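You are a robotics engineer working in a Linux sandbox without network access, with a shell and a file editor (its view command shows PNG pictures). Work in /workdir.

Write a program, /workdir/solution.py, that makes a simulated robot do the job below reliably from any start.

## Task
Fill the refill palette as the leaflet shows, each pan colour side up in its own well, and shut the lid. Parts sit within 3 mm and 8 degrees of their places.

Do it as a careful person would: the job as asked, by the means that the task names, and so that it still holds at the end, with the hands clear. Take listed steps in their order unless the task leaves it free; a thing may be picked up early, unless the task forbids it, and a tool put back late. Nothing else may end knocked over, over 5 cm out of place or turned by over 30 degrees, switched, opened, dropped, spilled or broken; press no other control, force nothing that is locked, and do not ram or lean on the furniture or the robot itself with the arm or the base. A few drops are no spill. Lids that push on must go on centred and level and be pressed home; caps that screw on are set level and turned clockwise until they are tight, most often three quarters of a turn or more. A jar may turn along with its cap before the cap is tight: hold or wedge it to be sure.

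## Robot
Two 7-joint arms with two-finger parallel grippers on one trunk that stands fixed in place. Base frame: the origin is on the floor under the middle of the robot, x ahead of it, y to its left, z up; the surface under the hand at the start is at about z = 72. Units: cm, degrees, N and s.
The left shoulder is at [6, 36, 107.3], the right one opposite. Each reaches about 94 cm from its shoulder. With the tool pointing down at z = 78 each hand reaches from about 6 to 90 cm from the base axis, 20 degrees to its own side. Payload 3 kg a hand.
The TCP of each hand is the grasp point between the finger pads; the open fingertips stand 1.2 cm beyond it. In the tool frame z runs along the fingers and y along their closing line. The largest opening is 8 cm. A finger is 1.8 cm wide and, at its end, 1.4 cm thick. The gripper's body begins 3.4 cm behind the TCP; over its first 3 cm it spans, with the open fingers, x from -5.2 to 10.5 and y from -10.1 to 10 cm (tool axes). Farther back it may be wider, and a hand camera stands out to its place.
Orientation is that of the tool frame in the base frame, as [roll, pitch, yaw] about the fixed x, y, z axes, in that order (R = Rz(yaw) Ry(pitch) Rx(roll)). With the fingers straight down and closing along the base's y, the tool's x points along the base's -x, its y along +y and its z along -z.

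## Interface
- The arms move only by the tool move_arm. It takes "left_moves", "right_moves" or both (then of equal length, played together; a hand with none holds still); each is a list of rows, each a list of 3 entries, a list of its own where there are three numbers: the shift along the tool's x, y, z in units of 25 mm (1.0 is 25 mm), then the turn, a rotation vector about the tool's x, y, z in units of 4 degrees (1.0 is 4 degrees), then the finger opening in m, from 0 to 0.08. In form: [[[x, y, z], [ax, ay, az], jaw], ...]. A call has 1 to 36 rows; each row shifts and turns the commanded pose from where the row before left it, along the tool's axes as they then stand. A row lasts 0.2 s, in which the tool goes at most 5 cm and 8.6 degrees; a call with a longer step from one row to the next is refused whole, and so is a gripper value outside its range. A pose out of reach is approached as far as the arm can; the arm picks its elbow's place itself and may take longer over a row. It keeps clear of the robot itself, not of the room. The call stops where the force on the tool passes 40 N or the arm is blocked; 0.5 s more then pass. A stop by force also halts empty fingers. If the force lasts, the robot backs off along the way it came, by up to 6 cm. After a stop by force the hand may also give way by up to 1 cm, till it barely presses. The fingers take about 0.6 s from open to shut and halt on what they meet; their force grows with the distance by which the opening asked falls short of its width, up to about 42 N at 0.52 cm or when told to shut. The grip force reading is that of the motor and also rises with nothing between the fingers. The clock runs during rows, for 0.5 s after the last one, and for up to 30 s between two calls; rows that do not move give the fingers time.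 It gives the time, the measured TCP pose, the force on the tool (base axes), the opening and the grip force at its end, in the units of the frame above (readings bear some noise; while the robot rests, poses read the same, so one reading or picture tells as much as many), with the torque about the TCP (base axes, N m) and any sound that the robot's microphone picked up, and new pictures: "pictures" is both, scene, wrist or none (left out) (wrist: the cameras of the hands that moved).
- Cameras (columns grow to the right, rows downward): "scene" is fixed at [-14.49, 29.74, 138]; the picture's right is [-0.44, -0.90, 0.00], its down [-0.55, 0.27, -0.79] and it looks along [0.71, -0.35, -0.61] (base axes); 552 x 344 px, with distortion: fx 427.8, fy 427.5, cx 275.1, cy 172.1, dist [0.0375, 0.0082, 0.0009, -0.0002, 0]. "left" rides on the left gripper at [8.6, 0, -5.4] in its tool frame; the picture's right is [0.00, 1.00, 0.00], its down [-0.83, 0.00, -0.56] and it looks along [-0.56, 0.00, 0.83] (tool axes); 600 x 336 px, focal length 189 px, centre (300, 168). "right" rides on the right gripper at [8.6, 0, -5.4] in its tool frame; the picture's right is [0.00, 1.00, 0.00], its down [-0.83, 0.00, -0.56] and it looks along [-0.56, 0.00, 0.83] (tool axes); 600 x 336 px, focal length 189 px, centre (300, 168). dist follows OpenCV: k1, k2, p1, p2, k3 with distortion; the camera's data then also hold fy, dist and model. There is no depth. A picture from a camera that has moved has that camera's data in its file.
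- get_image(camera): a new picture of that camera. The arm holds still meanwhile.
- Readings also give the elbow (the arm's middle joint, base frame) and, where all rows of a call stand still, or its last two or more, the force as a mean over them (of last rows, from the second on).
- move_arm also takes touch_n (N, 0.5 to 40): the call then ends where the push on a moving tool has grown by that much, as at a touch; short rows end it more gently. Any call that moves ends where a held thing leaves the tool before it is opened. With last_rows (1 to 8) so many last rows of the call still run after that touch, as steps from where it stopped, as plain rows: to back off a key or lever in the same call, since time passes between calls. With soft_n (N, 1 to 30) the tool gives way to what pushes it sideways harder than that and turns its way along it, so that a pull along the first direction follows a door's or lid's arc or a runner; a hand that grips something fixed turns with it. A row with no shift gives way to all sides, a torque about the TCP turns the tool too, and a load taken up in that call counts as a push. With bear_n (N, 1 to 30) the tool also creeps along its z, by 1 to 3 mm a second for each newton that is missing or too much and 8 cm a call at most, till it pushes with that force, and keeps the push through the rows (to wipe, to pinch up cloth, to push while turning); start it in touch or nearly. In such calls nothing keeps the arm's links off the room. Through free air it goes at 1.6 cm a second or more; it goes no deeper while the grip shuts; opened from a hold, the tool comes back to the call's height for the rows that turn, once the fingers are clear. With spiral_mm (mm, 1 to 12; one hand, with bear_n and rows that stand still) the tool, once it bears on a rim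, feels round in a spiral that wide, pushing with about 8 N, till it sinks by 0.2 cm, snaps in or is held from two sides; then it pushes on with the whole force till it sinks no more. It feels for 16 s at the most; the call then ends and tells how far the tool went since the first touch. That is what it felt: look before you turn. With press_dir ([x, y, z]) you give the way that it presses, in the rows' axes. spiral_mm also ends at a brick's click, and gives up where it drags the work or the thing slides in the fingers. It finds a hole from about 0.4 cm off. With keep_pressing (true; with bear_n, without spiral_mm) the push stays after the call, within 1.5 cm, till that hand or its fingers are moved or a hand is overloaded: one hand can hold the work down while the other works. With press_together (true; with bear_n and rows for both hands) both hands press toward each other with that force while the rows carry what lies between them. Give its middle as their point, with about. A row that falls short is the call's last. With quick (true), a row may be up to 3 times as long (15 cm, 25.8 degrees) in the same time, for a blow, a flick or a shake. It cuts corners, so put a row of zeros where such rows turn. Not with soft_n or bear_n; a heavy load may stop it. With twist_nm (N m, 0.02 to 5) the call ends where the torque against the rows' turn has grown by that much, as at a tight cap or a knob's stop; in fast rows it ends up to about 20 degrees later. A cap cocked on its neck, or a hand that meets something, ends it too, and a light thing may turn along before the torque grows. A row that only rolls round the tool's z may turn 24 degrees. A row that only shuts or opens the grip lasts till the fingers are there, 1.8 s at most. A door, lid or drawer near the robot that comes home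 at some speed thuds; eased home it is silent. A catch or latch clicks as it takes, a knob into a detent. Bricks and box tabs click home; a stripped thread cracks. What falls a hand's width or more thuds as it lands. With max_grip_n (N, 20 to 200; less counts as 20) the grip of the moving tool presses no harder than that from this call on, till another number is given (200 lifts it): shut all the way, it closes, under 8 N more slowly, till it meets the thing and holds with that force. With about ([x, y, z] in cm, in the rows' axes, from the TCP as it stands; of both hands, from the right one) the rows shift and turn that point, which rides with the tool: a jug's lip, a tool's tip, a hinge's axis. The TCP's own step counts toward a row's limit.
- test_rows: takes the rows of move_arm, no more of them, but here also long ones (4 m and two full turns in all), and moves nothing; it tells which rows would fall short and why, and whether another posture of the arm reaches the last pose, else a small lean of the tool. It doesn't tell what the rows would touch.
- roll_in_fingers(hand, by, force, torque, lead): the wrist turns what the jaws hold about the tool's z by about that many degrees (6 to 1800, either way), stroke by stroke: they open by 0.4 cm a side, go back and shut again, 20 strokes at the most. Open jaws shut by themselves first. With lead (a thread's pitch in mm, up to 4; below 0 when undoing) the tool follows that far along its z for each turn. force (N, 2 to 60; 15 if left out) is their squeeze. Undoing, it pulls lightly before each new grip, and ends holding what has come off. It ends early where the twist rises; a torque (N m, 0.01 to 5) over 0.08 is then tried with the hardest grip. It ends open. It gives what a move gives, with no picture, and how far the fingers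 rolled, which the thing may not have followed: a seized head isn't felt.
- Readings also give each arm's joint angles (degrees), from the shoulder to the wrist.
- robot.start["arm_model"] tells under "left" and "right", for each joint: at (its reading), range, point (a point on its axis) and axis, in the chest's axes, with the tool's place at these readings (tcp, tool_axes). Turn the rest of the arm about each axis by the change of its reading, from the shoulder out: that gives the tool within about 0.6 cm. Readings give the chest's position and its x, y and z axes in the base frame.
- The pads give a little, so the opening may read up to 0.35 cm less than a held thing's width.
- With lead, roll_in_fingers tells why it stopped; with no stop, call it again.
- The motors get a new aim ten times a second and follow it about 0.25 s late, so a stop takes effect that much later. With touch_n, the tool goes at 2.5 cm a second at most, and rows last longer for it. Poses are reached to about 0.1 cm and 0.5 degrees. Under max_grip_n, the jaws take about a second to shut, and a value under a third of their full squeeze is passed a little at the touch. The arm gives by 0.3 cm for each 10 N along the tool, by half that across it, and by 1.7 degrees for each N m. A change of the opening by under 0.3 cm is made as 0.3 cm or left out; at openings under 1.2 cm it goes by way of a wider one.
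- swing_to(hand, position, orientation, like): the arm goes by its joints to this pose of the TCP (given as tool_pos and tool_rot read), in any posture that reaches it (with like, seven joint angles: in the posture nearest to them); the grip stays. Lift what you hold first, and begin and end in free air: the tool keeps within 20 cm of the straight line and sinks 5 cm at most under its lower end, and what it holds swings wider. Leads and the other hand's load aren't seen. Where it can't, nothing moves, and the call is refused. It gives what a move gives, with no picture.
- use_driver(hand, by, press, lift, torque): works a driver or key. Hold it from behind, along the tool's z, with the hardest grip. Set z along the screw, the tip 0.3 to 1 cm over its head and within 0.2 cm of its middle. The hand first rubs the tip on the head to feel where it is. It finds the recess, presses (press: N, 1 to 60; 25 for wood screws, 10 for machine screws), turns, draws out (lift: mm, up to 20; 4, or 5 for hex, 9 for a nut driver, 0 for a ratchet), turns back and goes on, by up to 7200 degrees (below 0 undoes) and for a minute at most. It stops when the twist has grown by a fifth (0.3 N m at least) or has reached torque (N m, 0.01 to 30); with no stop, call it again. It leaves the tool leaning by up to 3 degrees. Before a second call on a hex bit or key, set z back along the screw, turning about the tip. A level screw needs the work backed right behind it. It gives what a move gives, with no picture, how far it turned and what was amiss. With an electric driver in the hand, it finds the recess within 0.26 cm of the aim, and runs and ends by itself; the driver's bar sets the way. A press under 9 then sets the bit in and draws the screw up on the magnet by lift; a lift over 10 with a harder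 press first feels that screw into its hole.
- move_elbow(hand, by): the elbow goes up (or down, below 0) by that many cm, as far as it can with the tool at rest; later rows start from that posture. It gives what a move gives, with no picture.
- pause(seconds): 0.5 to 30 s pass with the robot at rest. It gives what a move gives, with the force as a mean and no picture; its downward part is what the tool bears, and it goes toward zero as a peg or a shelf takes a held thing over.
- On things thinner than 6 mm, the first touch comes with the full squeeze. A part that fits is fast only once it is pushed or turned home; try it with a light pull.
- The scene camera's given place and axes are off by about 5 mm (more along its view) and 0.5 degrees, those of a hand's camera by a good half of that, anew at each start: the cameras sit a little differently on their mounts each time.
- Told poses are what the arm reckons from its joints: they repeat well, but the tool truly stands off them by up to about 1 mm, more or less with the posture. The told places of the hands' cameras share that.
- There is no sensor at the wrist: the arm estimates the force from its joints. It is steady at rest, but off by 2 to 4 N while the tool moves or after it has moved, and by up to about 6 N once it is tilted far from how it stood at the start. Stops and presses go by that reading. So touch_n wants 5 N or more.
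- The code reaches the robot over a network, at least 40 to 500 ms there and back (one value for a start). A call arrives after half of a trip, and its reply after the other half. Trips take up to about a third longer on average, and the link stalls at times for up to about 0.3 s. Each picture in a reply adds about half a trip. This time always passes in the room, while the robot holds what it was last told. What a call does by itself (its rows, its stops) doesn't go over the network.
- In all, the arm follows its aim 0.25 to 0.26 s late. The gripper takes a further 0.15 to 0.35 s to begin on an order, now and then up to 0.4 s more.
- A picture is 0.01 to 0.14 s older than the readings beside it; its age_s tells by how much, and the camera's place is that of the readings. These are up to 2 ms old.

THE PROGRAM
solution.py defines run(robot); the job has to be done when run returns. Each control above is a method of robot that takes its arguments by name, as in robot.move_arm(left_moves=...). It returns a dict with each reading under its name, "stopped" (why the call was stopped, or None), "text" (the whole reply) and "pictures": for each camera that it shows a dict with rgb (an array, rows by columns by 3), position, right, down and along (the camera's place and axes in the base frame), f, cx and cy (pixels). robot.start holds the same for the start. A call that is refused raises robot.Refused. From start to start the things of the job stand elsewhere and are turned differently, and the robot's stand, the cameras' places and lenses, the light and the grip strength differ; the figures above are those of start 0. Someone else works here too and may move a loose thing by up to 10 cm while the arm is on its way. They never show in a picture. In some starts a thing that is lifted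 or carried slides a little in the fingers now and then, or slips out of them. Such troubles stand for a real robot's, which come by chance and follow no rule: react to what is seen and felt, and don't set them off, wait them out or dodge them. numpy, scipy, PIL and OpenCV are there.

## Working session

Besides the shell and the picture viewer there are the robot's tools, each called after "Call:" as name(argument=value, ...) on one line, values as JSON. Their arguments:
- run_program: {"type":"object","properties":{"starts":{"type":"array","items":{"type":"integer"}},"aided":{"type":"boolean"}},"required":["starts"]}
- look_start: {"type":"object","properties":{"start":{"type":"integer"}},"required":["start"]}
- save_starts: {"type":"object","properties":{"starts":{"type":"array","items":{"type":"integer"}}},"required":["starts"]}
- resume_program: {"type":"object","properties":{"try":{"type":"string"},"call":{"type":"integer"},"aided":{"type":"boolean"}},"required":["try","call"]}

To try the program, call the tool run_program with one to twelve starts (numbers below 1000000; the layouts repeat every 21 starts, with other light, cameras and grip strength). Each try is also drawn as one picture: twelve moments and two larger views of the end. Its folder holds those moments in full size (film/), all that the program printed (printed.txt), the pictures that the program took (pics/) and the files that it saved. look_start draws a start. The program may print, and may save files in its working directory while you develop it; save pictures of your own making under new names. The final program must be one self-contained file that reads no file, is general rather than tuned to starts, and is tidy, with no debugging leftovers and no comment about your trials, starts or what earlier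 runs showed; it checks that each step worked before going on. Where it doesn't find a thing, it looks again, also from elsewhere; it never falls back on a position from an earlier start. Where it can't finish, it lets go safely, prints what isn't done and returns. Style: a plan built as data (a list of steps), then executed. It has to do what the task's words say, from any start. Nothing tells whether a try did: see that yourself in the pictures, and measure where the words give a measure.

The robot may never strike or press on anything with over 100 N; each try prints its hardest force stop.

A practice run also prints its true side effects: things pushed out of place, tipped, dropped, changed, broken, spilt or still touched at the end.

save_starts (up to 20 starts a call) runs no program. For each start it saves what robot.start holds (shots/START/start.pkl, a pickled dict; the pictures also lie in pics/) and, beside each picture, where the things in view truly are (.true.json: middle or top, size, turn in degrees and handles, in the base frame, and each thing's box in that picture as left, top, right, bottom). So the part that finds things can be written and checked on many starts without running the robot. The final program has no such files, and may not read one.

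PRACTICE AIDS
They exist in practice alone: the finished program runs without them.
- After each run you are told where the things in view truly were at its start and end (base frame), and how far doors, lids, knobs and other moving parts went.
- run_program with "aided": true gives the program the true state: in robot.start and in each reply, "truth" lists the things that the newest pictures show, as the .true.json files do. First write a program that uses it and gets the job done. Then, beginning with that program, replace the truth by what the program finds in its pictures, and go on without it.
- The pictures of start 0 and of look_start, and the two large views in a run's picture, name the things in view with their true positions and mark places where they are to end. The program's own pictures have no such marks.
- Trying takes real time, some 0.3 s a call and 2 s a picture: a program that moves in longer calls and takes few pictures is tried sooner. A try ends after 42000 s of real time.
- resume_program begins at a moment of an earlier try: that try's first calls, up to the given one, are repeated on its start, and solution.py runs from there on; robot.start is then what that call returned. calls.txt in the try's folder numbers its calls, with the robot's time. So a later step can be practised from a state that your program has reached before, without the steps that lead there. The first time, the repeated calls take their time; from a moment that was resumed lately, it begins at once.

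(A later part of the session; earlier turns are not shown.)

```bash
cd /workdir && ls && wc -l src/* && cat build.py devtail.py && cat src/p1*.py src/p0hand*.py
```

```text
build.py
cal0.py
cal1.py
dev0.py
devtail.py
lg
lib0.py
pics
runs
shots
solution.py
src
start0
sub.py
t1.py
t2.py
t3.py
t4.py
t5.py
t6.py
v
vis0.py
x1.py
x2.py
    5 src/p0hand.py
  207 src/p1.py
  410 src/p2.py
  157 src/p3.py
   81 src/p4.py
  137 src/p5.py
  150 src/p6.py
  214 src/p7.py
  158 src/p8.py
 1519 total
import sys,re
order=['p1','p0hand','p2','p3','p4','p5','p6','p7','p8']
import os
core=''.join(open(f'/workdir/src/{f}.py').read().strip('\n')+('\n\n' if f in('p6','p7') else '\n\n\n') for f in order if os.path.exists(f'/workdir/src/{f}.py')).rstrip('\n')+'\n'
if __name__=='__main__':
    if sys.argv[1]=='final':
        out=''.join(l for l in core.splitlines(True) if not l.rstrip().endswith('#DBG'))
    else:
        out=core+open('/workdir/devtail.py').read()+(open(sys.argv[2]).read() if len(sys.argv)>2 else '')
    open('/workdir/solution.py','w').write(out); print(len(out.splitlines()),'lines')

import pickle, time, traceback
np.set_printoptions(suppress=True, linewidth=250, precision=2, legacy='1.25')
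LOG=[]; KEPT={}; REC=[]
def log(*a): LOG.append('[%d] '%len(REC)+' '.join('%.2f'%x if isinstance(x,(float,np.floating)) else str(x) for x in a))
def keep(k,v): KEPT[k]=v
class Recorder:
    def __init__(s,r): s.r=r; s.start=r.start; s.Refused=r.Refused
    def __getattr__(s,n):
        def call(**kw):
            out=getattr(s.r,n)(**kw)
            REC.append((n,kw,{k:({c:{a:b for a,b in p.items() if a!='rgb'} for c,p in v.items()} if k=='pictures' else v) for k,v in out.items()})); return out
        return call
_run=globals().get('run')
def state(job): return dict(palette=job.palette,lid=job.lid,lid_open=job.lid_open,leaflet=job.leaflet,light=job.light,clutter=[(b.middle,b.axes,b.half) for b in job.clutter],loose={w.name:s.copy() for w,s in job.loose.items()},seated=[w.name for w in job.seated],mounts=[h.mount for h in job.hands],calibrated=[h.calibrated for h in job.hands],active=job.active.name,safe=list(job.safe_places))
STATES={}
_attempt=attempt
def attempt(job,step):
    STATES[len(REC)]=(step.aim,state(job)); log('STEP',step.aim)
    return _attempt(job,step)
def run(robot):
    t0=time.time()
    try: _run(Recorder(robot))
    except Exception: print(traceback.format_exc()[-500:]); log(traceback.format_exc())
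    finally:
        log('real',time.time()-t0,'cpu',time.process_time())
        open('log.txt','w').write('\n'.join(LOG)+'\n')
        pickle.dump(({k:v for k,v in robot.start.items() if k!='pictures'},REC),open('rec.pkl','wb'))
        pickle.dump(STATES,open('states.pkl','wb'))
"""Fill the refill palette and shut its lid.

Units are cm and degrees. A "spot" is (x, y, z, yaw) of a thing. The palette's
own frame has its origin in the middle of the tray and +y toward the hinge.
"""
import copy
from dataclasses import dataclass, replace

import cv2
import numpy as np
from scipy import ndimage
from scipy.optimize import least_squares, linear_sum_assignment
from scipy.sparse.csgraph import dijkstra
from scipy.spatial import ConvexHull
from scipy.spatial.transform import Rotation

# ------------------------------------------------------------------ the things

TABLE = 72.0
FLOOR = TABLE + 0.65                   # floor of the wells
DECK = TABLE + 1.15                    # top of the tray
TRAY = np.array([12.8, 7.6])           # half sizes of the tray
TRAY_COLOUR = np.array([192.0, 171.0, 150.0])
STICK_COLOUR = (55, 52, 49)
TABLE_SHADE = 0.75                     # brightness of the table against the tray
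LID_LENGTH, LID_DEPTH, LID_TAB = 15.2, 0.9, 0.9
PUSH_RADIUS = 13.8                     # from the hinge to where the fingertips push the lid
FINGERTIPS = np.array([0.9, 1.42])     # half sizes of the shut fingertips
LEAFLET_WIDTH, LEAFLET_LENGTH, LEAFLET_LEAN = 42.0, 30.0, 30.0


@dataclass(frozen=True)
class Shape:
    name: str
    half: tuple       # half length and half width
    face: tuple       # the same for the outline that the camera follows
    height: float
    period: float     # the turn after which it looks the same; 0 for any
    chip: float       # half size of the colour chip in its well


SQUARE = Shape("square", (1.3, 1.3), (1.25, 1.25), 1.0, 90.0, 0.52)
ROUND = Shape("round", (1.8, 1.8), (1.75, 1.75), 1.0, 0.0, 0.72)
STICK = Shape("stick", (4.2, 0.45), (2.9, 0.45), 0.9, 180.0, 0.0)


@dataclass(frozen=True)
class Well:
    name: str
    shape: Shape
    place: tuple
    colour: tuple


def row_of_wells(shape, pitch, y, colours):
    middle = (len(colours) - 1) / 2
    return [Well(name, shape, ((i - middle) * pitch, y), colour)
            for i, (name, colour) in enumerate(colours.items())]


# The leaflet's layout, in the leaflet's order of work.
WELLS = (
    row_of_wells(SQUARE, 4.1, 5.2, {
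        "white pan": (225, 217, 206), "yellow pan": (224, 200, 66), "orange pan": (215, 115, 55),
        "red pan": (180, 57, 58), "pink pan": (210, 134, 158), "brown pan": (91, 63, 52)})
    + row_of_wells(SQUARE, 4.1, 1.2, {
        "green pan": (75, 139, 61), "teal pan": (59, 169, 165), "blue pan": (56, 75, 164),
        "purple pan": (121, 66, 140), "grey pan": (139, 137, 134), "black pan": (51, 49, 46)})
    + row_of_wells(STICK, 11.6, -6.2, {"first applicator": STICK_COLOUR, "second applicator": STICK_COLOUR})
    + row_of_wells(ROUND, 5.8, -3.0, {
        "highlighter": (231, 214, 175), "rose blush": (210, 90, 123),
        "peach blush": (227, 138, 87), "bronzer": (140, 84, 55)}))
CHIPPED = [well for well in WELLS if well.shape.chip]

# -------------------------------------------------------------------- geometry


def turned(axis, degrees):
    """Rotation matrices about 'x', 'y' or 'z', for any array of angles."""
    angle = np.radians(degrees)
    i = "xyz".index(axis)
    j, k = (i + 1) % 3, (i + 2) % 3
    matrix = np.zeros(np.shape(angle) + (3, 3))
    matrix[..., i, i] = 1
    matrix[..., j, j] = matrix[..., k, k] = np.cos(angle)
    matrix[..., k, j] = np.sin(angle)
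    matrix[..., j, k] = -np.sin(angle)
    return matrix


def wrap(angle, period=360.0):
    """The angle's equivalent nearest to zero; a period of 0 makes all angles alike."""
    return (angle + period / 2) % period - period / 2 if period else angle * 0.0


def bearing(vectors):
    return np.degrees(np.arctan2(vectors[..., 1], vectors[..., 0]))


def unit(vectors):
    return vectors / np.maximum(np.linalg.norm(vectors, axis=-1, keepdims=True), 1e-9)


def to_world(spot, local):
    """Points given in a spot's frame, with or without a height, in the base frame."""
    local = np.asarray(local, float)
    return local @ turned("z", spot[3]).T[:local.shape[-1]] + spot[:3]


def to_local(spot, points):
    return (np.asarray(points)[..., :3] - spot[:3]) @ turned("z", spot[3])


def spot_in(spot, place, z):
    """The spot at a place of another spot's frame, at height z."""
    return np.array([*to_world(spot, place)[:2], z, spot[3]])


def at_height(spot, z):
    return np.array([spot[0], spot[1], z, spot[3]])


def apart(a, b):
    return float(np.hypot(a[0] - b[0], a[1] - b[1]))


def outline(half, circular=False):
    """Points and outward normals along an outline, in four runs of equal length."""
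    quarter = np.linspace(-1, 1, 12)
    if circular:
        angle = np.radians((np.arange(4)[:, None] * 90 + quarter * 41.25).ravel())
        normals = np.c_[np.cos(angle), np.sin(angle)]
        return normals * half[0], normals
    normals = np.repeat([[1.0, 0], [0, 1], [-1, 0], [0, -1]], len(quarter), axis=0)
    along = normals[:, ::-1] * [-1, 1] * np.tile(quarter, 4)[:, None]
    return normals * half + along * (np.array(half) - 0.15), normals


@dataclass
class Box:
    middle: np.ndarray
    axes: np.ndarray
    half: np.ndarray

    @classmethod
    def spanning(cls, origin, axes, low, high):
        low, high = np.array(low, float), np.array(high, float)
        return cls(origin + axes @ (low + high) / 2, axes, (high - low) / 2)

    @classmethod
    def standing(cls, spot, half):
        """From the table up to the spot's height."""
        return cls.spanning(spot[:3], turned("z", spot[3]), (-half[0], -half[1], TABLE - spot[2]), (*half, 0))

    def distance(self, points):
        beyond = np.abs((points - self.middle) @ self.axes) - self.half
        return np.linalg.norm(np.maximum(beyond, 0), axis=-1) + np.minimum(beyond.max(-1), 0)

    def corners(self):
        signs = np.array([(x, y, z) for x in (-1, 1) for y in (-1, 1) for z in (-1, 1)])
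        return self.middle + (signs * self.half) @ self.axes.T


def lid_frame(palette, angle):
    """The hinge's middle, and axes along the hinge, from the lid's free edge to the hinge and out of its top."""
    return to_world(at_height(palette, DECK), (0, TRAY[1])), turned("z", palette[3]) @ turned("x", -angle)


def lid_box(palette, angle):
    return Box.spanning(*lid_frame(palette, angle), (-TRAY[0], -LID_LENGTH, 0), (TRAY[0], 0, LID_DEPTH))


def lid_boxes(palette, angle):
    """The pane, the four bars of its frame and the tab."""
    frame, x, y, z = lid_frame(palette, angle), TRAY[0], -LID_LENGTH, LID_DEPTH
    return [Box.spanning(*frame, low, high) for low, high in (
        ((-x, y, z - 0.25), (x, 0, z)), ((-x, y, 0), (x, y + 0.4, z)), ((-x, -0.4, 0), (x, 0, z)),
        ((-x, y, 0), (0.4 - x, 0, z)), ((x - 0.4, y, 0), (x, 0, z)), ((-1.7, y - LID_TAB, 0.3), (1.7, y, z)))]


def lid_pushes(palette, angles, heading):
    """Poses at which shut fingertips that point down lead the lid through these angles."""
    side = np.sign(angles[0] - angles[-1])    # 1 from behind the lid, -1 from before it
    rim = LID_LENGTH + LID_TAB
    section = np.array([(r, LID_DEPTH) for r in np.arange(PUSH_RADIUS, rim + 0.05, 0.1)]
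                       + [(LID_LENGTH, 0), (rim, 0.3)])
    cos, sin = np.cos(np.radians(angles))[:, None], np.sin(np.radians(angles))[:, None]
    back, up = section[:, 1] * sin - section[:, 0] * cos, section[:, 0] * sin + section[:, 1] * cos
    tip = np.minimum(up[:, :1], up[:, -2:-1]) if side < 0 else up[:, :1]
    finger = np.abs(turned("z", heading - palette[3])[1, :2]) @ FINGERTIPS
    y = TRAY[1] + side * (np.where(up >= tip, side * back, -np.inf).max(1) + finger)
    tcps = to_world(at_height(palette, DECK), np.c_[0 * y, y, tip + 1.2])
    return np.c_[tcps, np.full(len(y), heading), 0 * y]


def leaflet_axes(yaw):
    """Along the foot, up the sheet and out of its printed side."""
    return turned("z", yaw) @ turned("x", 90 - LEAFLET_LEAN)


def leaflet_box(foot, thickness):
    return Box.spanning(foot[:3], leaflet_axes(foot[3]),
                        (-LEAFLET_WIDTH / 2, 0, -thickness), (LEAFLET_WIDTH / 2, LEAFLET_LENGTH, 0))


def apart_all(points, spot):
    return np.linalg.norm(points[:, :2] - spot[:2], axis=1)
CAMERA = np.array([8.6, 0.0, -5.4])
CAMERA_AXES = np.array([[0, 1, 0], [-0.829, 0, -0.559], [-0.559, 0, 0.829]]).T
FINGER_BLOCKS = [[(x, y, z) for x in (-1.05, 1.05) for y, z in side] for side in (
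    [(-0.15, 1.35), (1.6, 1.35), (-0.15, -1.0), (1.9, -1.0)],
    [(0.3, -0.6), (1.9, -0.6), (0.6, -3.8), (3.0, -3.8)])]
```

```bash
cd /workdir && cat src/p2*.py
```

```text
# ---------------------------------------------------------------------- vision


class View:
    """A picture of a hand camera; `mount` is that camera's error on its bracket."""

    def __init__(self, picture, opening, mount):
        self.rgb = np.asarray(picture["rgb"], np.float32)
        self.focal = picture["f"]
        self.centre = np.array([picture["cx"], picture["cy"]]) - 0.5
        left, _, right = np.linalg.svd(np.array([picture[k] for k in ("right", "down", "along")]).T)
        self.told = np.array(picture["position"], float), left @ right
        self.remount(mount)
        self.shown = self.beside_fingers(opening)

    def remount(self, mount):
        position, axes = self.told
        self.position = position + axes @ mount[:3]
        self.axes = axes @ Rotation.from_rotvec(mount[3:], degrees=True).as_matrix()

    def beside_fingers(self, opening):
        """The pixels that the gripper does not cover."""
        shown = np.ones(self.rgb.shape[:2], np.uint8)
        for side in (-1, 1):
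            for block in FINGER_BLOCKS:
                corners = np.array([[x, side * (opening / 2 + y), z] for x, y, z in block])
                local = (corners - CAMERA) @ CAMERA_AXES
                pixels = local[:, :2] / local[:, 2:] * self.focal + self.centre
                cv2.fillConvexPoly(shown, cv2.convexHull(pixels.round().astype(np.int32)), 0)
        shown[int(0.92 * len(shown)):] = 0
        return shown

    def project(self, points):
        local = (points - self.position) @ self.axes
        return local[..., :2] / np.maximum(local[..., 2:], 1e-3) * self.focal + self.centre

    def ray(self, pixels):
        local = np.concatenate([(pixels - self.centre) / self.focal, np.ones_like(pixels[..., :1])], -1)
        return unit(local @ self.axes.T)

    def colours(self, points):
        """The colours at a grid of points; NaN where the picture does not show them."""
        pixels = np.clip(self.project(points), -9, 9999).astype(np.float32)
        found = cv2.remap(self.rgb, pixels, None, cv2.INTER_CUBIC, borderMode=cv2.BORDER_REPLICATE)
        found[cv2.remap(self.shown, pixels, None, cv2.INTER_NEAREST) == 0] = np.nan
        return found

    def shows(self, point):
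        return bool(np.isfinite(self.colours(np.reshape(point[:3], (1, 1, 3)))).all())

    def without(self, boxes):
        """The same view, less all that lies on or behind these boxes."""
        view = copy.copy(self)
        rays = self.ray(np.dstack(np.indices(self.shown.shape, float)[::-1]))
        for box in boxes:
            start, along = (self.position - box.middle) @ box.axes, rays @ box.axes + 1e-9
            first, second = ((side * (box.half + 0.25) - start) / along for side in (-1, 1))
            enter, leave = np.minimum(first, second).max(-1), np.maximum(first, second).min(-1)
            view.shown = view.shown & (leave < np.maximum(enter, 0))
        return view


def grid(half, step):
    """A grid of (x, y) about the origin; x runs along the columns and y along the rows."""
    xs, ys = (np.arange(-round(h / step), round(h / step) + 1) * step for h in half)
    return np.stack(np.meshgrid(xs, ys), -1)


def median(values, axis=0):
    """The median of what is not NaN."""
    ordered = np.sort(values, axis)
    count = np.isfinite(values).sum(axis, keepdims=True)
    low, high = (np.take_along_axis(ordered, k // 2, axis) for k in (np.maximum(count - 1, 0), count))
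    return ((low + high) / 2).squeeze(axis)


def mosaic(views, points):
    return median(np.array([view.colours(points) for view in views]))


def logs(colours):
    return np.log(np.maximum(colours, 0) + 15.0)


def chroma(colours):
    red, green, blue = np.moveaxis(logs(colours), -1, 0)
    return np.stack([red - green, (red + green) / 2 - blue], -1)


def peaks(score, spacing, least):
    """Rows and columns of the local maxima, the best first."""
    rows, columns = np.nonzero((score >= ndimage.maximum_filter(score, spacing)) & (score > least))
    order = np.argsort(-score[rows, columns])
    return list(zip(rows[order], columns[order]))


def step_edge(strips):
    """How much the colour changes along each strip."""
    return np.linalg.norm(ndimage.gaussian_filter1d(logs(strips), 2.0, axis=1, order=1), axis=-1) * 10


def bright_edge(strips):
    """How much each strip brightens outward."""
    return ndimage.gaussian_filter1d(np.sqrt(np.abs(strips.mean(-1))), 2.0, axis=1, order=1) * 2


def bright_rim(strips):
    """How much each place of a strip outshines its two sides."""
    return -ndimage.gaussian_filter1d(np.sqrt(np.abs(strips.mean(-1))), 2.5, axis=1, order=2) * 10


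def fit_outline(view, spot, half, circular, response, reach=0.5, swing=6.0):
    """Move an outline from `spot` onto the picture's edges, in the spot's plane.

    Returns the new spot, the share of the worst side that lies on an edge, and
    by how much the outline had to grow.
    """
    points, normals = outline(half, circular)
    lever = np.radians(points[:, 0] * normals[:, 1] - points[:, 1] * normals[:, 0])
    effect = np.c_[normals, lever, np.ones(len(points))]
    index = np.arange(len(points))
    spot, step = np.array(spot, float), 0.02
    for span, turn in ((reach, swing), (0.1, 0.0)):
        offsets = np.arange(-span - 0.5, span + 0.5, step)
        strips = points[:, None] + normals[:, None] * offsets[:, None]
        strength = np.maximum(np.nan_to_num(response(view.colours(to_world(spot, strips)))), 0)
        shifts = np.linspace(-span, span, 2 * int(span / 0.08) + 1)
        turns = np.linspace(-turn, turn, 2 * int(turn * half[0] / 5) + 1)
        trials = np.stack(np.meshgrid(shifts, shifts, turns, [0.0]), -1).reshape(-1, 4)
        where = np.clip(np.round((trials @ effect.T - offsets[0]) / step), 8, len(offsets) - 9).astype(int)
        support = ndimage.uniform_filter1d(strength / (strength + 0.4), 3, axis=1)[index, where]
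        window = where[support.sum(1).argmax()][:, None] + np.arange(-6, 7)
        top = window[index, strength[index[:, None], window].argmax(1)]
        before, peak, after = (strength[index, top + k] for k in (-1, 0, 1))
        edge = (peak > 0.08) & (peak >= before) & (peak >= after)
        found = offsets[top] + step * (after - before) / (2 * np.maximum(2 * peak - before - after, 1e-6))
        trust = edge * peak / (peak + 0.2)
        weight = trust
        for _ in range(5):
            change = np.linalg.solve((effect.T * weight) @ effect + np.diag([0.01, 0.01, 1e-5, 0.05]),
                                     effect.T @ (weight * found))
            miss = found - effect @ change
            weight = trust / (1 + (miss / 0.03) ** 2)
        spot = np.array([*to_world(spot, change[:2]), spot[3] + change[2]])
    return spot, (edge & (np.abs(miss) < 0.06)).reshape(4, -1).mean(1).min(), change[3]


def spot_palette(views, middle, half, yaws, filled):
    """The palette's rough spot within `half` of `middle`, and how well its pattern of colours fits there."""
    step, border = 0.25, 52
    field = grid(np.add(half, border * step), step) + middle[:2]
    picture = chroma(mosaic(views, np.dstack([field, np.full(field.shape[:2], FLOOR + len(filled) / len(WELLS))])))
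    picture = np.where(np.isnan(picture), chroma(TRAY_COLOUR), picture).astype(np.float32)
    picture = cv2.GaussianBlur(picture, (0, 0), 1.5)
    local = grid((border * step,) * 2, step)
    pattern = np.zeros(local.shape, np.float32)
    for well in CHIPPED:
        size = well.shape.half[0] if well in filled else well.shape.chip
        pattern[np.abs(local - well.place).max(-1) < size] = chroma(np.array(well.colour)) - chroma(TRAY_COLOUR)
    pattern = cv2.GaussianBlur(pattern, (0, 0), 1.5)
    tray = (np.abs(local) < TRAY - 0.7).all(-1).astype(np.float32)
    inner = np.s_[border:-border, border:-border]
    best = None, -np.inf
    for yaw in yaws:
        turn = cv2.getRotationMatrix2D((border, border), -float(yaw), 1)
        mask, wanted = (cv2.warpAffine(image, turn, tray.shape) for image in (tray / tray.sum(), pattern))
        wanted -= (wanted * mask[..., None]).sum((0, 1))
        match = sum(cv2.filter2D(picture[..., k], -1, wanted[..., k] * mask) for k in (0, 1))
        spread = cv2.filter2D((picture ** 2).sum(-1), -1, mask) - (cv2.filter2D(picture, -1, mask) ** 2).sum(-1)
        score = (match / np.sqrt((np.abs(spread) + 1e-3) * ((wanted ** 2).sum(-1) * mask).sum()))[inner]
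        at = np.unravel_index(score.argmax(), score.shape)
        if score[at] > best[1]:
            best = np.array([*field[inner][at], FLOOR, yaw]), float(score[at])
    return best


def sight_chips(view, palette, wells, reach):
    """(well, pixel) for the middle of each of these wells' chips that shows clearly."""
    sightings = []
    for well in wells:
        guess = spot_in(palette, well.place, FLOOR)
        if not well.shape.chip or not view.shows(guess):
            continue
        spot, quality, growth = fit_outline(view, guess, (well.shape.chip,) * 2, False, step_edge, reach, 0.0)
        if quality > 0.6 and abs(growth) < 0.08:
            sightings.append((well, view.project(spot[:3])))
    return sightings


def calibrate(views, palette, mount, filled):
    """The palette's spot and the camera's mount that best explain the chips in these views."""
    empty = [well for well in CHIPPED if well not in filled]
    guesses = [spot_palette([view], palette, (1.5, 1.5), palette[3] + np.arange(-3, 4), filled)[0] for view in views]
    for reach in (0.4, 0.2):
        seen = [(view, sight_chips(view, guess, empty, reach)) for view, guess in zip(views, guesses)]
        seen = [(view, np.array([w.place for w, _ in chips]), np.array([p for _, p in chips]))
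                for view, chips in seen if len(chips) >= 4]
        if len(seen) < 2:
            return None

        def misses(guess):
            spot, sags = np.array([guess[0], guess[1], FLOOR, guess[2]]), guess[9:].reshape(-1, 3)
            for view in views:
                view.remount(guess[3:9])
            return np.concatenate([(view.project(to_world(spot, places) + sag) - pixels).ravel() / 0.15
                                   for (view, places, pixels), sag in zip(seen, sags)]
                                  + [guess[3:9] / 0.3, guess[9:] / 0.03])

        fit = least_squares(misses, np.r_[palette[[0, 1, 3]], mount, np.zeros(3 * len(seen))], loss="soft_l1")
        error = np.median(np.abs(misses(fit.x)))
        palette, mount = np.array([fit.x[0], fit.x[1], FLOOR, fit.x[2]]), fit.x[3:9]
        guesses = [palette] * len(views)
        log('cal', [len(s[1]) for s in seen], error, palette, mount, np.abs(fit.x[9:]).max())  #DBG
    return (palette, mount) if error < 2 else None


def tray_light(views, palette):
    """The light's colour, as the camera renders it on the tray."""
    places = [[(x, y) for x in (-8.2, -4.1, 0, 4.1, 8.2) for y in (3.2, -0.7)]]
    light = median(mosaic(views, to_world(at_height(palette, DECK), places))[0]) / TRAY_COLOUR
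    return light / light.mean()


@dataclass(eq=False)
class Find:
    """Something that looks like a part."""
    shape: Shape
    spot: np.ndarray
    score: float
    colour: np.ndarray    # as it would look in the tray's light

    def mismatch(self, colour):
        colour = np.asarray(colour, float)
        hue = np.linalg.norm(chroma(self.colour) - chroma(colour))
        return float(np.hypot(hue, 0.7 * (logs(self.colour) - logs(colour)).mean()))


def search_parts(views, middle, half, light, base=TABLE, shapes=(SQUARE, ROUND, STICK)):
    """Everything with a part's outline and a plain face that lies on the height `base`."""
    step, border = 0.15, 24
    field = grid(np.add(half, border * step), step) + middle[:2]
    picture = mosaic(views, np.dstack([field, np.full(field.shape[:2], base + 0.95)])) / light
    tones = logs(picture).astype(np.float32)
    dx, dy = (np.nan_to_num(ndimage.gaussian_filter(tones, (0.7, 0.7, 0), order=order))
              for order in ((0, 1, 0), (1, 0, 0)))
    slopes = [np.linalg.norm(dx * np.cos(a) + dy * np.sin(a), axis=-1) for a in np.arange(12) * np.pi / 12]
    slopes = [(slope / (slope + 0.08)).astype(np.float32) for slope in slopes]
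    edges = [cv2.dilate(slopes[k] - 0.6 * slopes[k - 6], np.ones((2, 2))) for k in range(12)]
    busy = np.where(np.isnan(tones[..., 0]), 1, np.maximum(slopes[0], slopes[6]))
    rows, columns = np.array(busy.shape) - 2 * border

    def shifted(image, point):
        column, row = np.round(point / step).astype(int) + border
        return image[row:row + rows, column:column + columns]

    finds = []
    for shape in shapes:
        points, normals = (part[1::3] for part in outline(shape.face, shape is ROUND))
        inside = np.unique(points * [0.5, 0.0 if shape is STICK else 0.5], axis=0)
        yaws = np.arange(0, shape.period or 1, 5 if shape is STICK else 10)
        scores = []
        for yaw in yaws:
            turn = turned("z", yaw)[:2, :2].T
            bins = np.round((np.degrees(np.arctan2(normals[:, 1], normals[:, 0])) + yaw) / 15).astype(int) % 12
            sides = np.array([shifted(edges[k], point) for k, point in zip(bins, points @ turn)])
            sides = sides.reshape(4, -1, rows, columns).mean(1)
            plain = np.mean([shifted(busy, point) for point in inside @ turn], 0)
            scores.append(0.5 * sides.mean(0) + 0.5 * sides.min(0) - (0.2 if shape is STICK else 0.5) * plain)
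        best = np.max(scores, 0)
        for row, column in peaks(best, 15, 0.1)[:60]:
            yaw = yaws[np.argmax([score[row, column] for score in scores])]
            spot = np.array([*field[row + border, column + border], base + shape.height, yaw])
            around = outline(np.add(shape.half, 1.1), shape is not STICK)[0]
            face, table = (median(mosaic(views, to_world(spot, part[None]))[0]) / light for part in (inside, around))
            if base == TABLE and not chroma(table)[0] > 0.08:
                continue
            shade = table.mean() / TRAY_COLOUR.mean() / (TABLE_SHADE if base == TABLE else 1.0)
            if shape is STICK:
                tips = mosaic(views, to_world(spot, [[(x, 0, -0.2) for x in (-3.6, 3.6)]]))[0] / light
                if not (tips.mean(1) > max(0.9 * table.mean(), 1.5 * face.mean())).all():
                    continue
                face = face * shade * np.mean(STICK_COLOUR) / face.mean()
            if np.isfinite(shade * face.sum()):
                finds.append(Find(shape, spot, float(best[row, column]), face / shade))
    return finds


def find_lid(views, palette, light):
    """The lid's angle, from the green of its frame; None where the frame does not show."""
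    along = np.linspace(0, 1, 24)[:, None]
    x, y = TRAY[0] - 0.2, 0.2 - LID_LENGTH
    bars = np.vstack([np.add(a, along * np.subtract(b, a)) for a, b in (
        ((-x, y), (x, y)), ((-x, y / 3), (-x, y)), ((x, y / 3), (x, y)))])
    frame = np.vstack([np.c_[bars, np.full(len(bars), depth)] for depth in (0.15, 0.45, 0.75)])
    angles = np.arange(-4, 135, 0.5)
    hinge, axes = lid_frame(palette, angles)
    colours = np.concatenate([view.colours(hinge + frame @ axes.transpose(0, 2, 1)) for view in views], 1)
    green = np.clip(0.2 - chroma(colours / light)[..., 0] / 0.2, 0, 1)
    score = np.nansum(green, 1) / (np.isfinite(green).sum(1) + 20)
    log('lid', score.max(), np.median(score), angles[score.argmax()])  #DBG
    if score.max() < 0.15 + 2 * np.median(score):
        return None
    weight = np.maximum(score - 0.8 * score.max(), 0) * (np.abs(angles - angles[score.argmax()]) < 6)
    return float(angles @ weight / weight.sum())


def find_leaflet(views, light, palette):
    """The spot of the leaflet's foot, where pale paper rises from the ruddy table; None without one."""
    edge = LEAFLET_WIDTH / 2
    rim = np.array([(x, 0, 0, -1) for x in np.linspace(1 - edge, edge - 1, 16)]
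                   + [(side * edge, y, side, 0) for side in (-1, 1) for y in (2, 5, 8, 11, 14)])

    def contrast(feet, gap):
        tones = []
        for side in (-1, 1):
            local = np.c_[rim[:, :2] + side * gap * rim[:, 2:], np.zeros(len(rim))]
            points = feet[:, None, :3] + local @ leaflet_axes(feet[:, 3]).transpose(0, 2, 1)
            tones.append(np.array([np.clip(chroma(view.colours(points) / light)[..., 0], 0.09, 0.17)
                                   for view in views]))
        step = np.nan_to_num(median((tones[1] - tones[0]) / 0.08))
        return np.where(rim[:, 2] == 0, 1.0, 0.7) @ step.T / len(rim)

    def printed(foot):
        """How well the views agree on what is printed on the sheet."""
        sheet = foot[:3] + (grid((edge - 2, 8), 0.4) + (0, 10)) @ leaflet_axes(foot[3]).T[:2]
        inks = [chroma(view.colours(sheet)).reshape(-1, 2) for view in views]
        inks = np.array([np.nan_to_num(ink - median(ink)).ravel() for ink in inks])
        agreement = inks @ inks.T
        return (agreement.sum() - agreement.trace()) / (agreement.trace() + 50)

    trials = np.array([(*(palette[:2] + shift), TABLE, np.degrees(np.arctan2(shift[1], shift[0])) - 90 + turn)
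                       for shift in grid((54, 54), 3.0).reshape(-1, 2) if 12 < np.hypot(*shift) < 54
                       for turn in range(-60, 61, 10)])
    feet = []
    for foot in trials[np.argsort(-contrast(trials, 2.5))[:400]]:
        if len(feet) < 14 and all(apart(foot, other) > 8 for other in feet):
            feet.append(foot)
    feet = np.array(feet)
    nudges = np.array([(x, y, 0, 2 * t) for x in (-1, 0, 1) for y in (-1, 0, 1) for t in (-1, 0, 1)])
    for size in np.repeat([2.0, 1.0, 0.5, 0.25], 3):
        trials = feet[:, None] + nudges * size
        scores = contrast(trials.reshape(-1, 4), size).reshape(len(feet), -1)
        feet = trials[np.arange(len(feet)), scores.argmax(1)]
    scores = contrast(feet, 0.8) * np.clip([printed(foot) for foot in feet], 0, 1)
    return feet[scores.argmax()] if scores.max() > 0.15 else None


def find_clutter(views, light, known):
    """Boxes around strongly coloured things that stand on the table, other than the `known` boxes."""
    step = 0.5
    field = grid((45, 55), step) + (65, 5)
    table = median(chroma(mosaic(views, np.dstack([field, np.full(field.shape[:2], TABLE)])) / light).reshape(-1, 2))
    boxes, solid = [], np.ones(field.shape[:2], bool)
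    for z in TABLE + np.arange(1.2, 17, 1.5):
        points = np.dstack([field, np.full(field.shape[:2], z)])
        hues = np.array([chroma(view.colours(points) / light) - table for view in views])
        shown = np.isfinite(hues[..., 0])
        odd = shown & ndimage.maximum_filter((hues > 0.2).any(-1), (1, 3, 3))
        borne = ndimage.binary_dilation(solid, iterations=3)
        solid = borne & (odd.sum(0) >= np.maximum(3, 0.85 * shown.sum(0)))
        for box in known:
            solid &= box.distance(points * [1, 1, 0] + [0, 0, TABLE]) > 1.0
        labels, count = ndimage.label(solid)
        for label in range(1, count + 1):
            cells = field[labels == label].astype(np.float32)
            if len(cells) >= 3:
                (x, y), size, yaw = cv2.minAreaRect(cells)
                boxes.append(Box(np.array([x, y, z]), turned("z", yaw), np.r_[np.array(size) / 2 + 0.2, 1.3]))
    return boxes


def assign_parts(finds, wells):
    """For each well the find that is its part, where there is a likely one."""
    kept = []
    for find in sorted(finds, key=lambda find: -find.score):
        plausible = min(find.mismatch(well.colour) for well in WELLS if well.shape is find.shape) < 0.6
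        if plausible and all(apart(find.spot, other.spot) > 1.9 for other in kept):
            kept.append(find)
    cost = np.full((len(wells), len(kept) + len(wells)), 0.3)
    cost[:, :len(kept)] = [[find.mismatch(well.colour) - find.score if find.shape is well.shape else 9
                            for find in kept] for well in wells]
    return {wells[i]: kept[j] for i, j in zip(*linear_sum_assignment(cost)) if j < len(kept)}


def fit_part(view, shape, spot, reach=0.4):
    """A part's exact spot, starting from a rough one; None if its outline is not there."""
    response = bright_edge if shape is STICK else bright_rim
    found, quality, growth = fit_outline(view, spot, shape.face, shape is ROUND, response, reach,
                                         8.0 if shape.period else 0.0)
    log('fit', shape.name, found, to_local(spot, found)[:2], found[3] - spot[3], quality, growth)  #DBG
    return found if quality > 0.45 and abs(growth) < 0.15 else None


def fit_palette(view, palette, wells, focus):
    """The palette's spot as this view shows it, truest near the well `focus`; None if its chips are not there."""
    chips = sight_chips(view, palette, wells, 0.5)
    expected = [w for w in wells if w.shape.chip and view.shows(spot_in(palette, w.place, FLOOR))]
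    if not chips or len(chips) < 0.4 * len(expected):
        return None
    places, pixels = np.array([w.place for w, _ in chips]), np.array([pixel for _, pixel in chips])
    weights = 1 / (0.1 + 0.02 * np.linalg.norm(places - focus.place, axis=1, keepdims=True))

    def misses(spot):
        return np.r_[((view.project(to_world(spot, places)) - pixels) * weights).ravel(),
                     (spot - at_height(palette, FLOOR)) / (1.0, 1.0, 0.04, 1.0)]

    fit = least_squares(misses, palette, loss="soft_l1")
    log('palette', fit.x, fit.x - palette, len(chips), len(expected), focus in [w for w, _ in chips], np.abs(fit.fun[:-4]).mean())  #DBG
    return fit.x if np.median(np.abs(fit.fun[:-4])) < 3 else None
```

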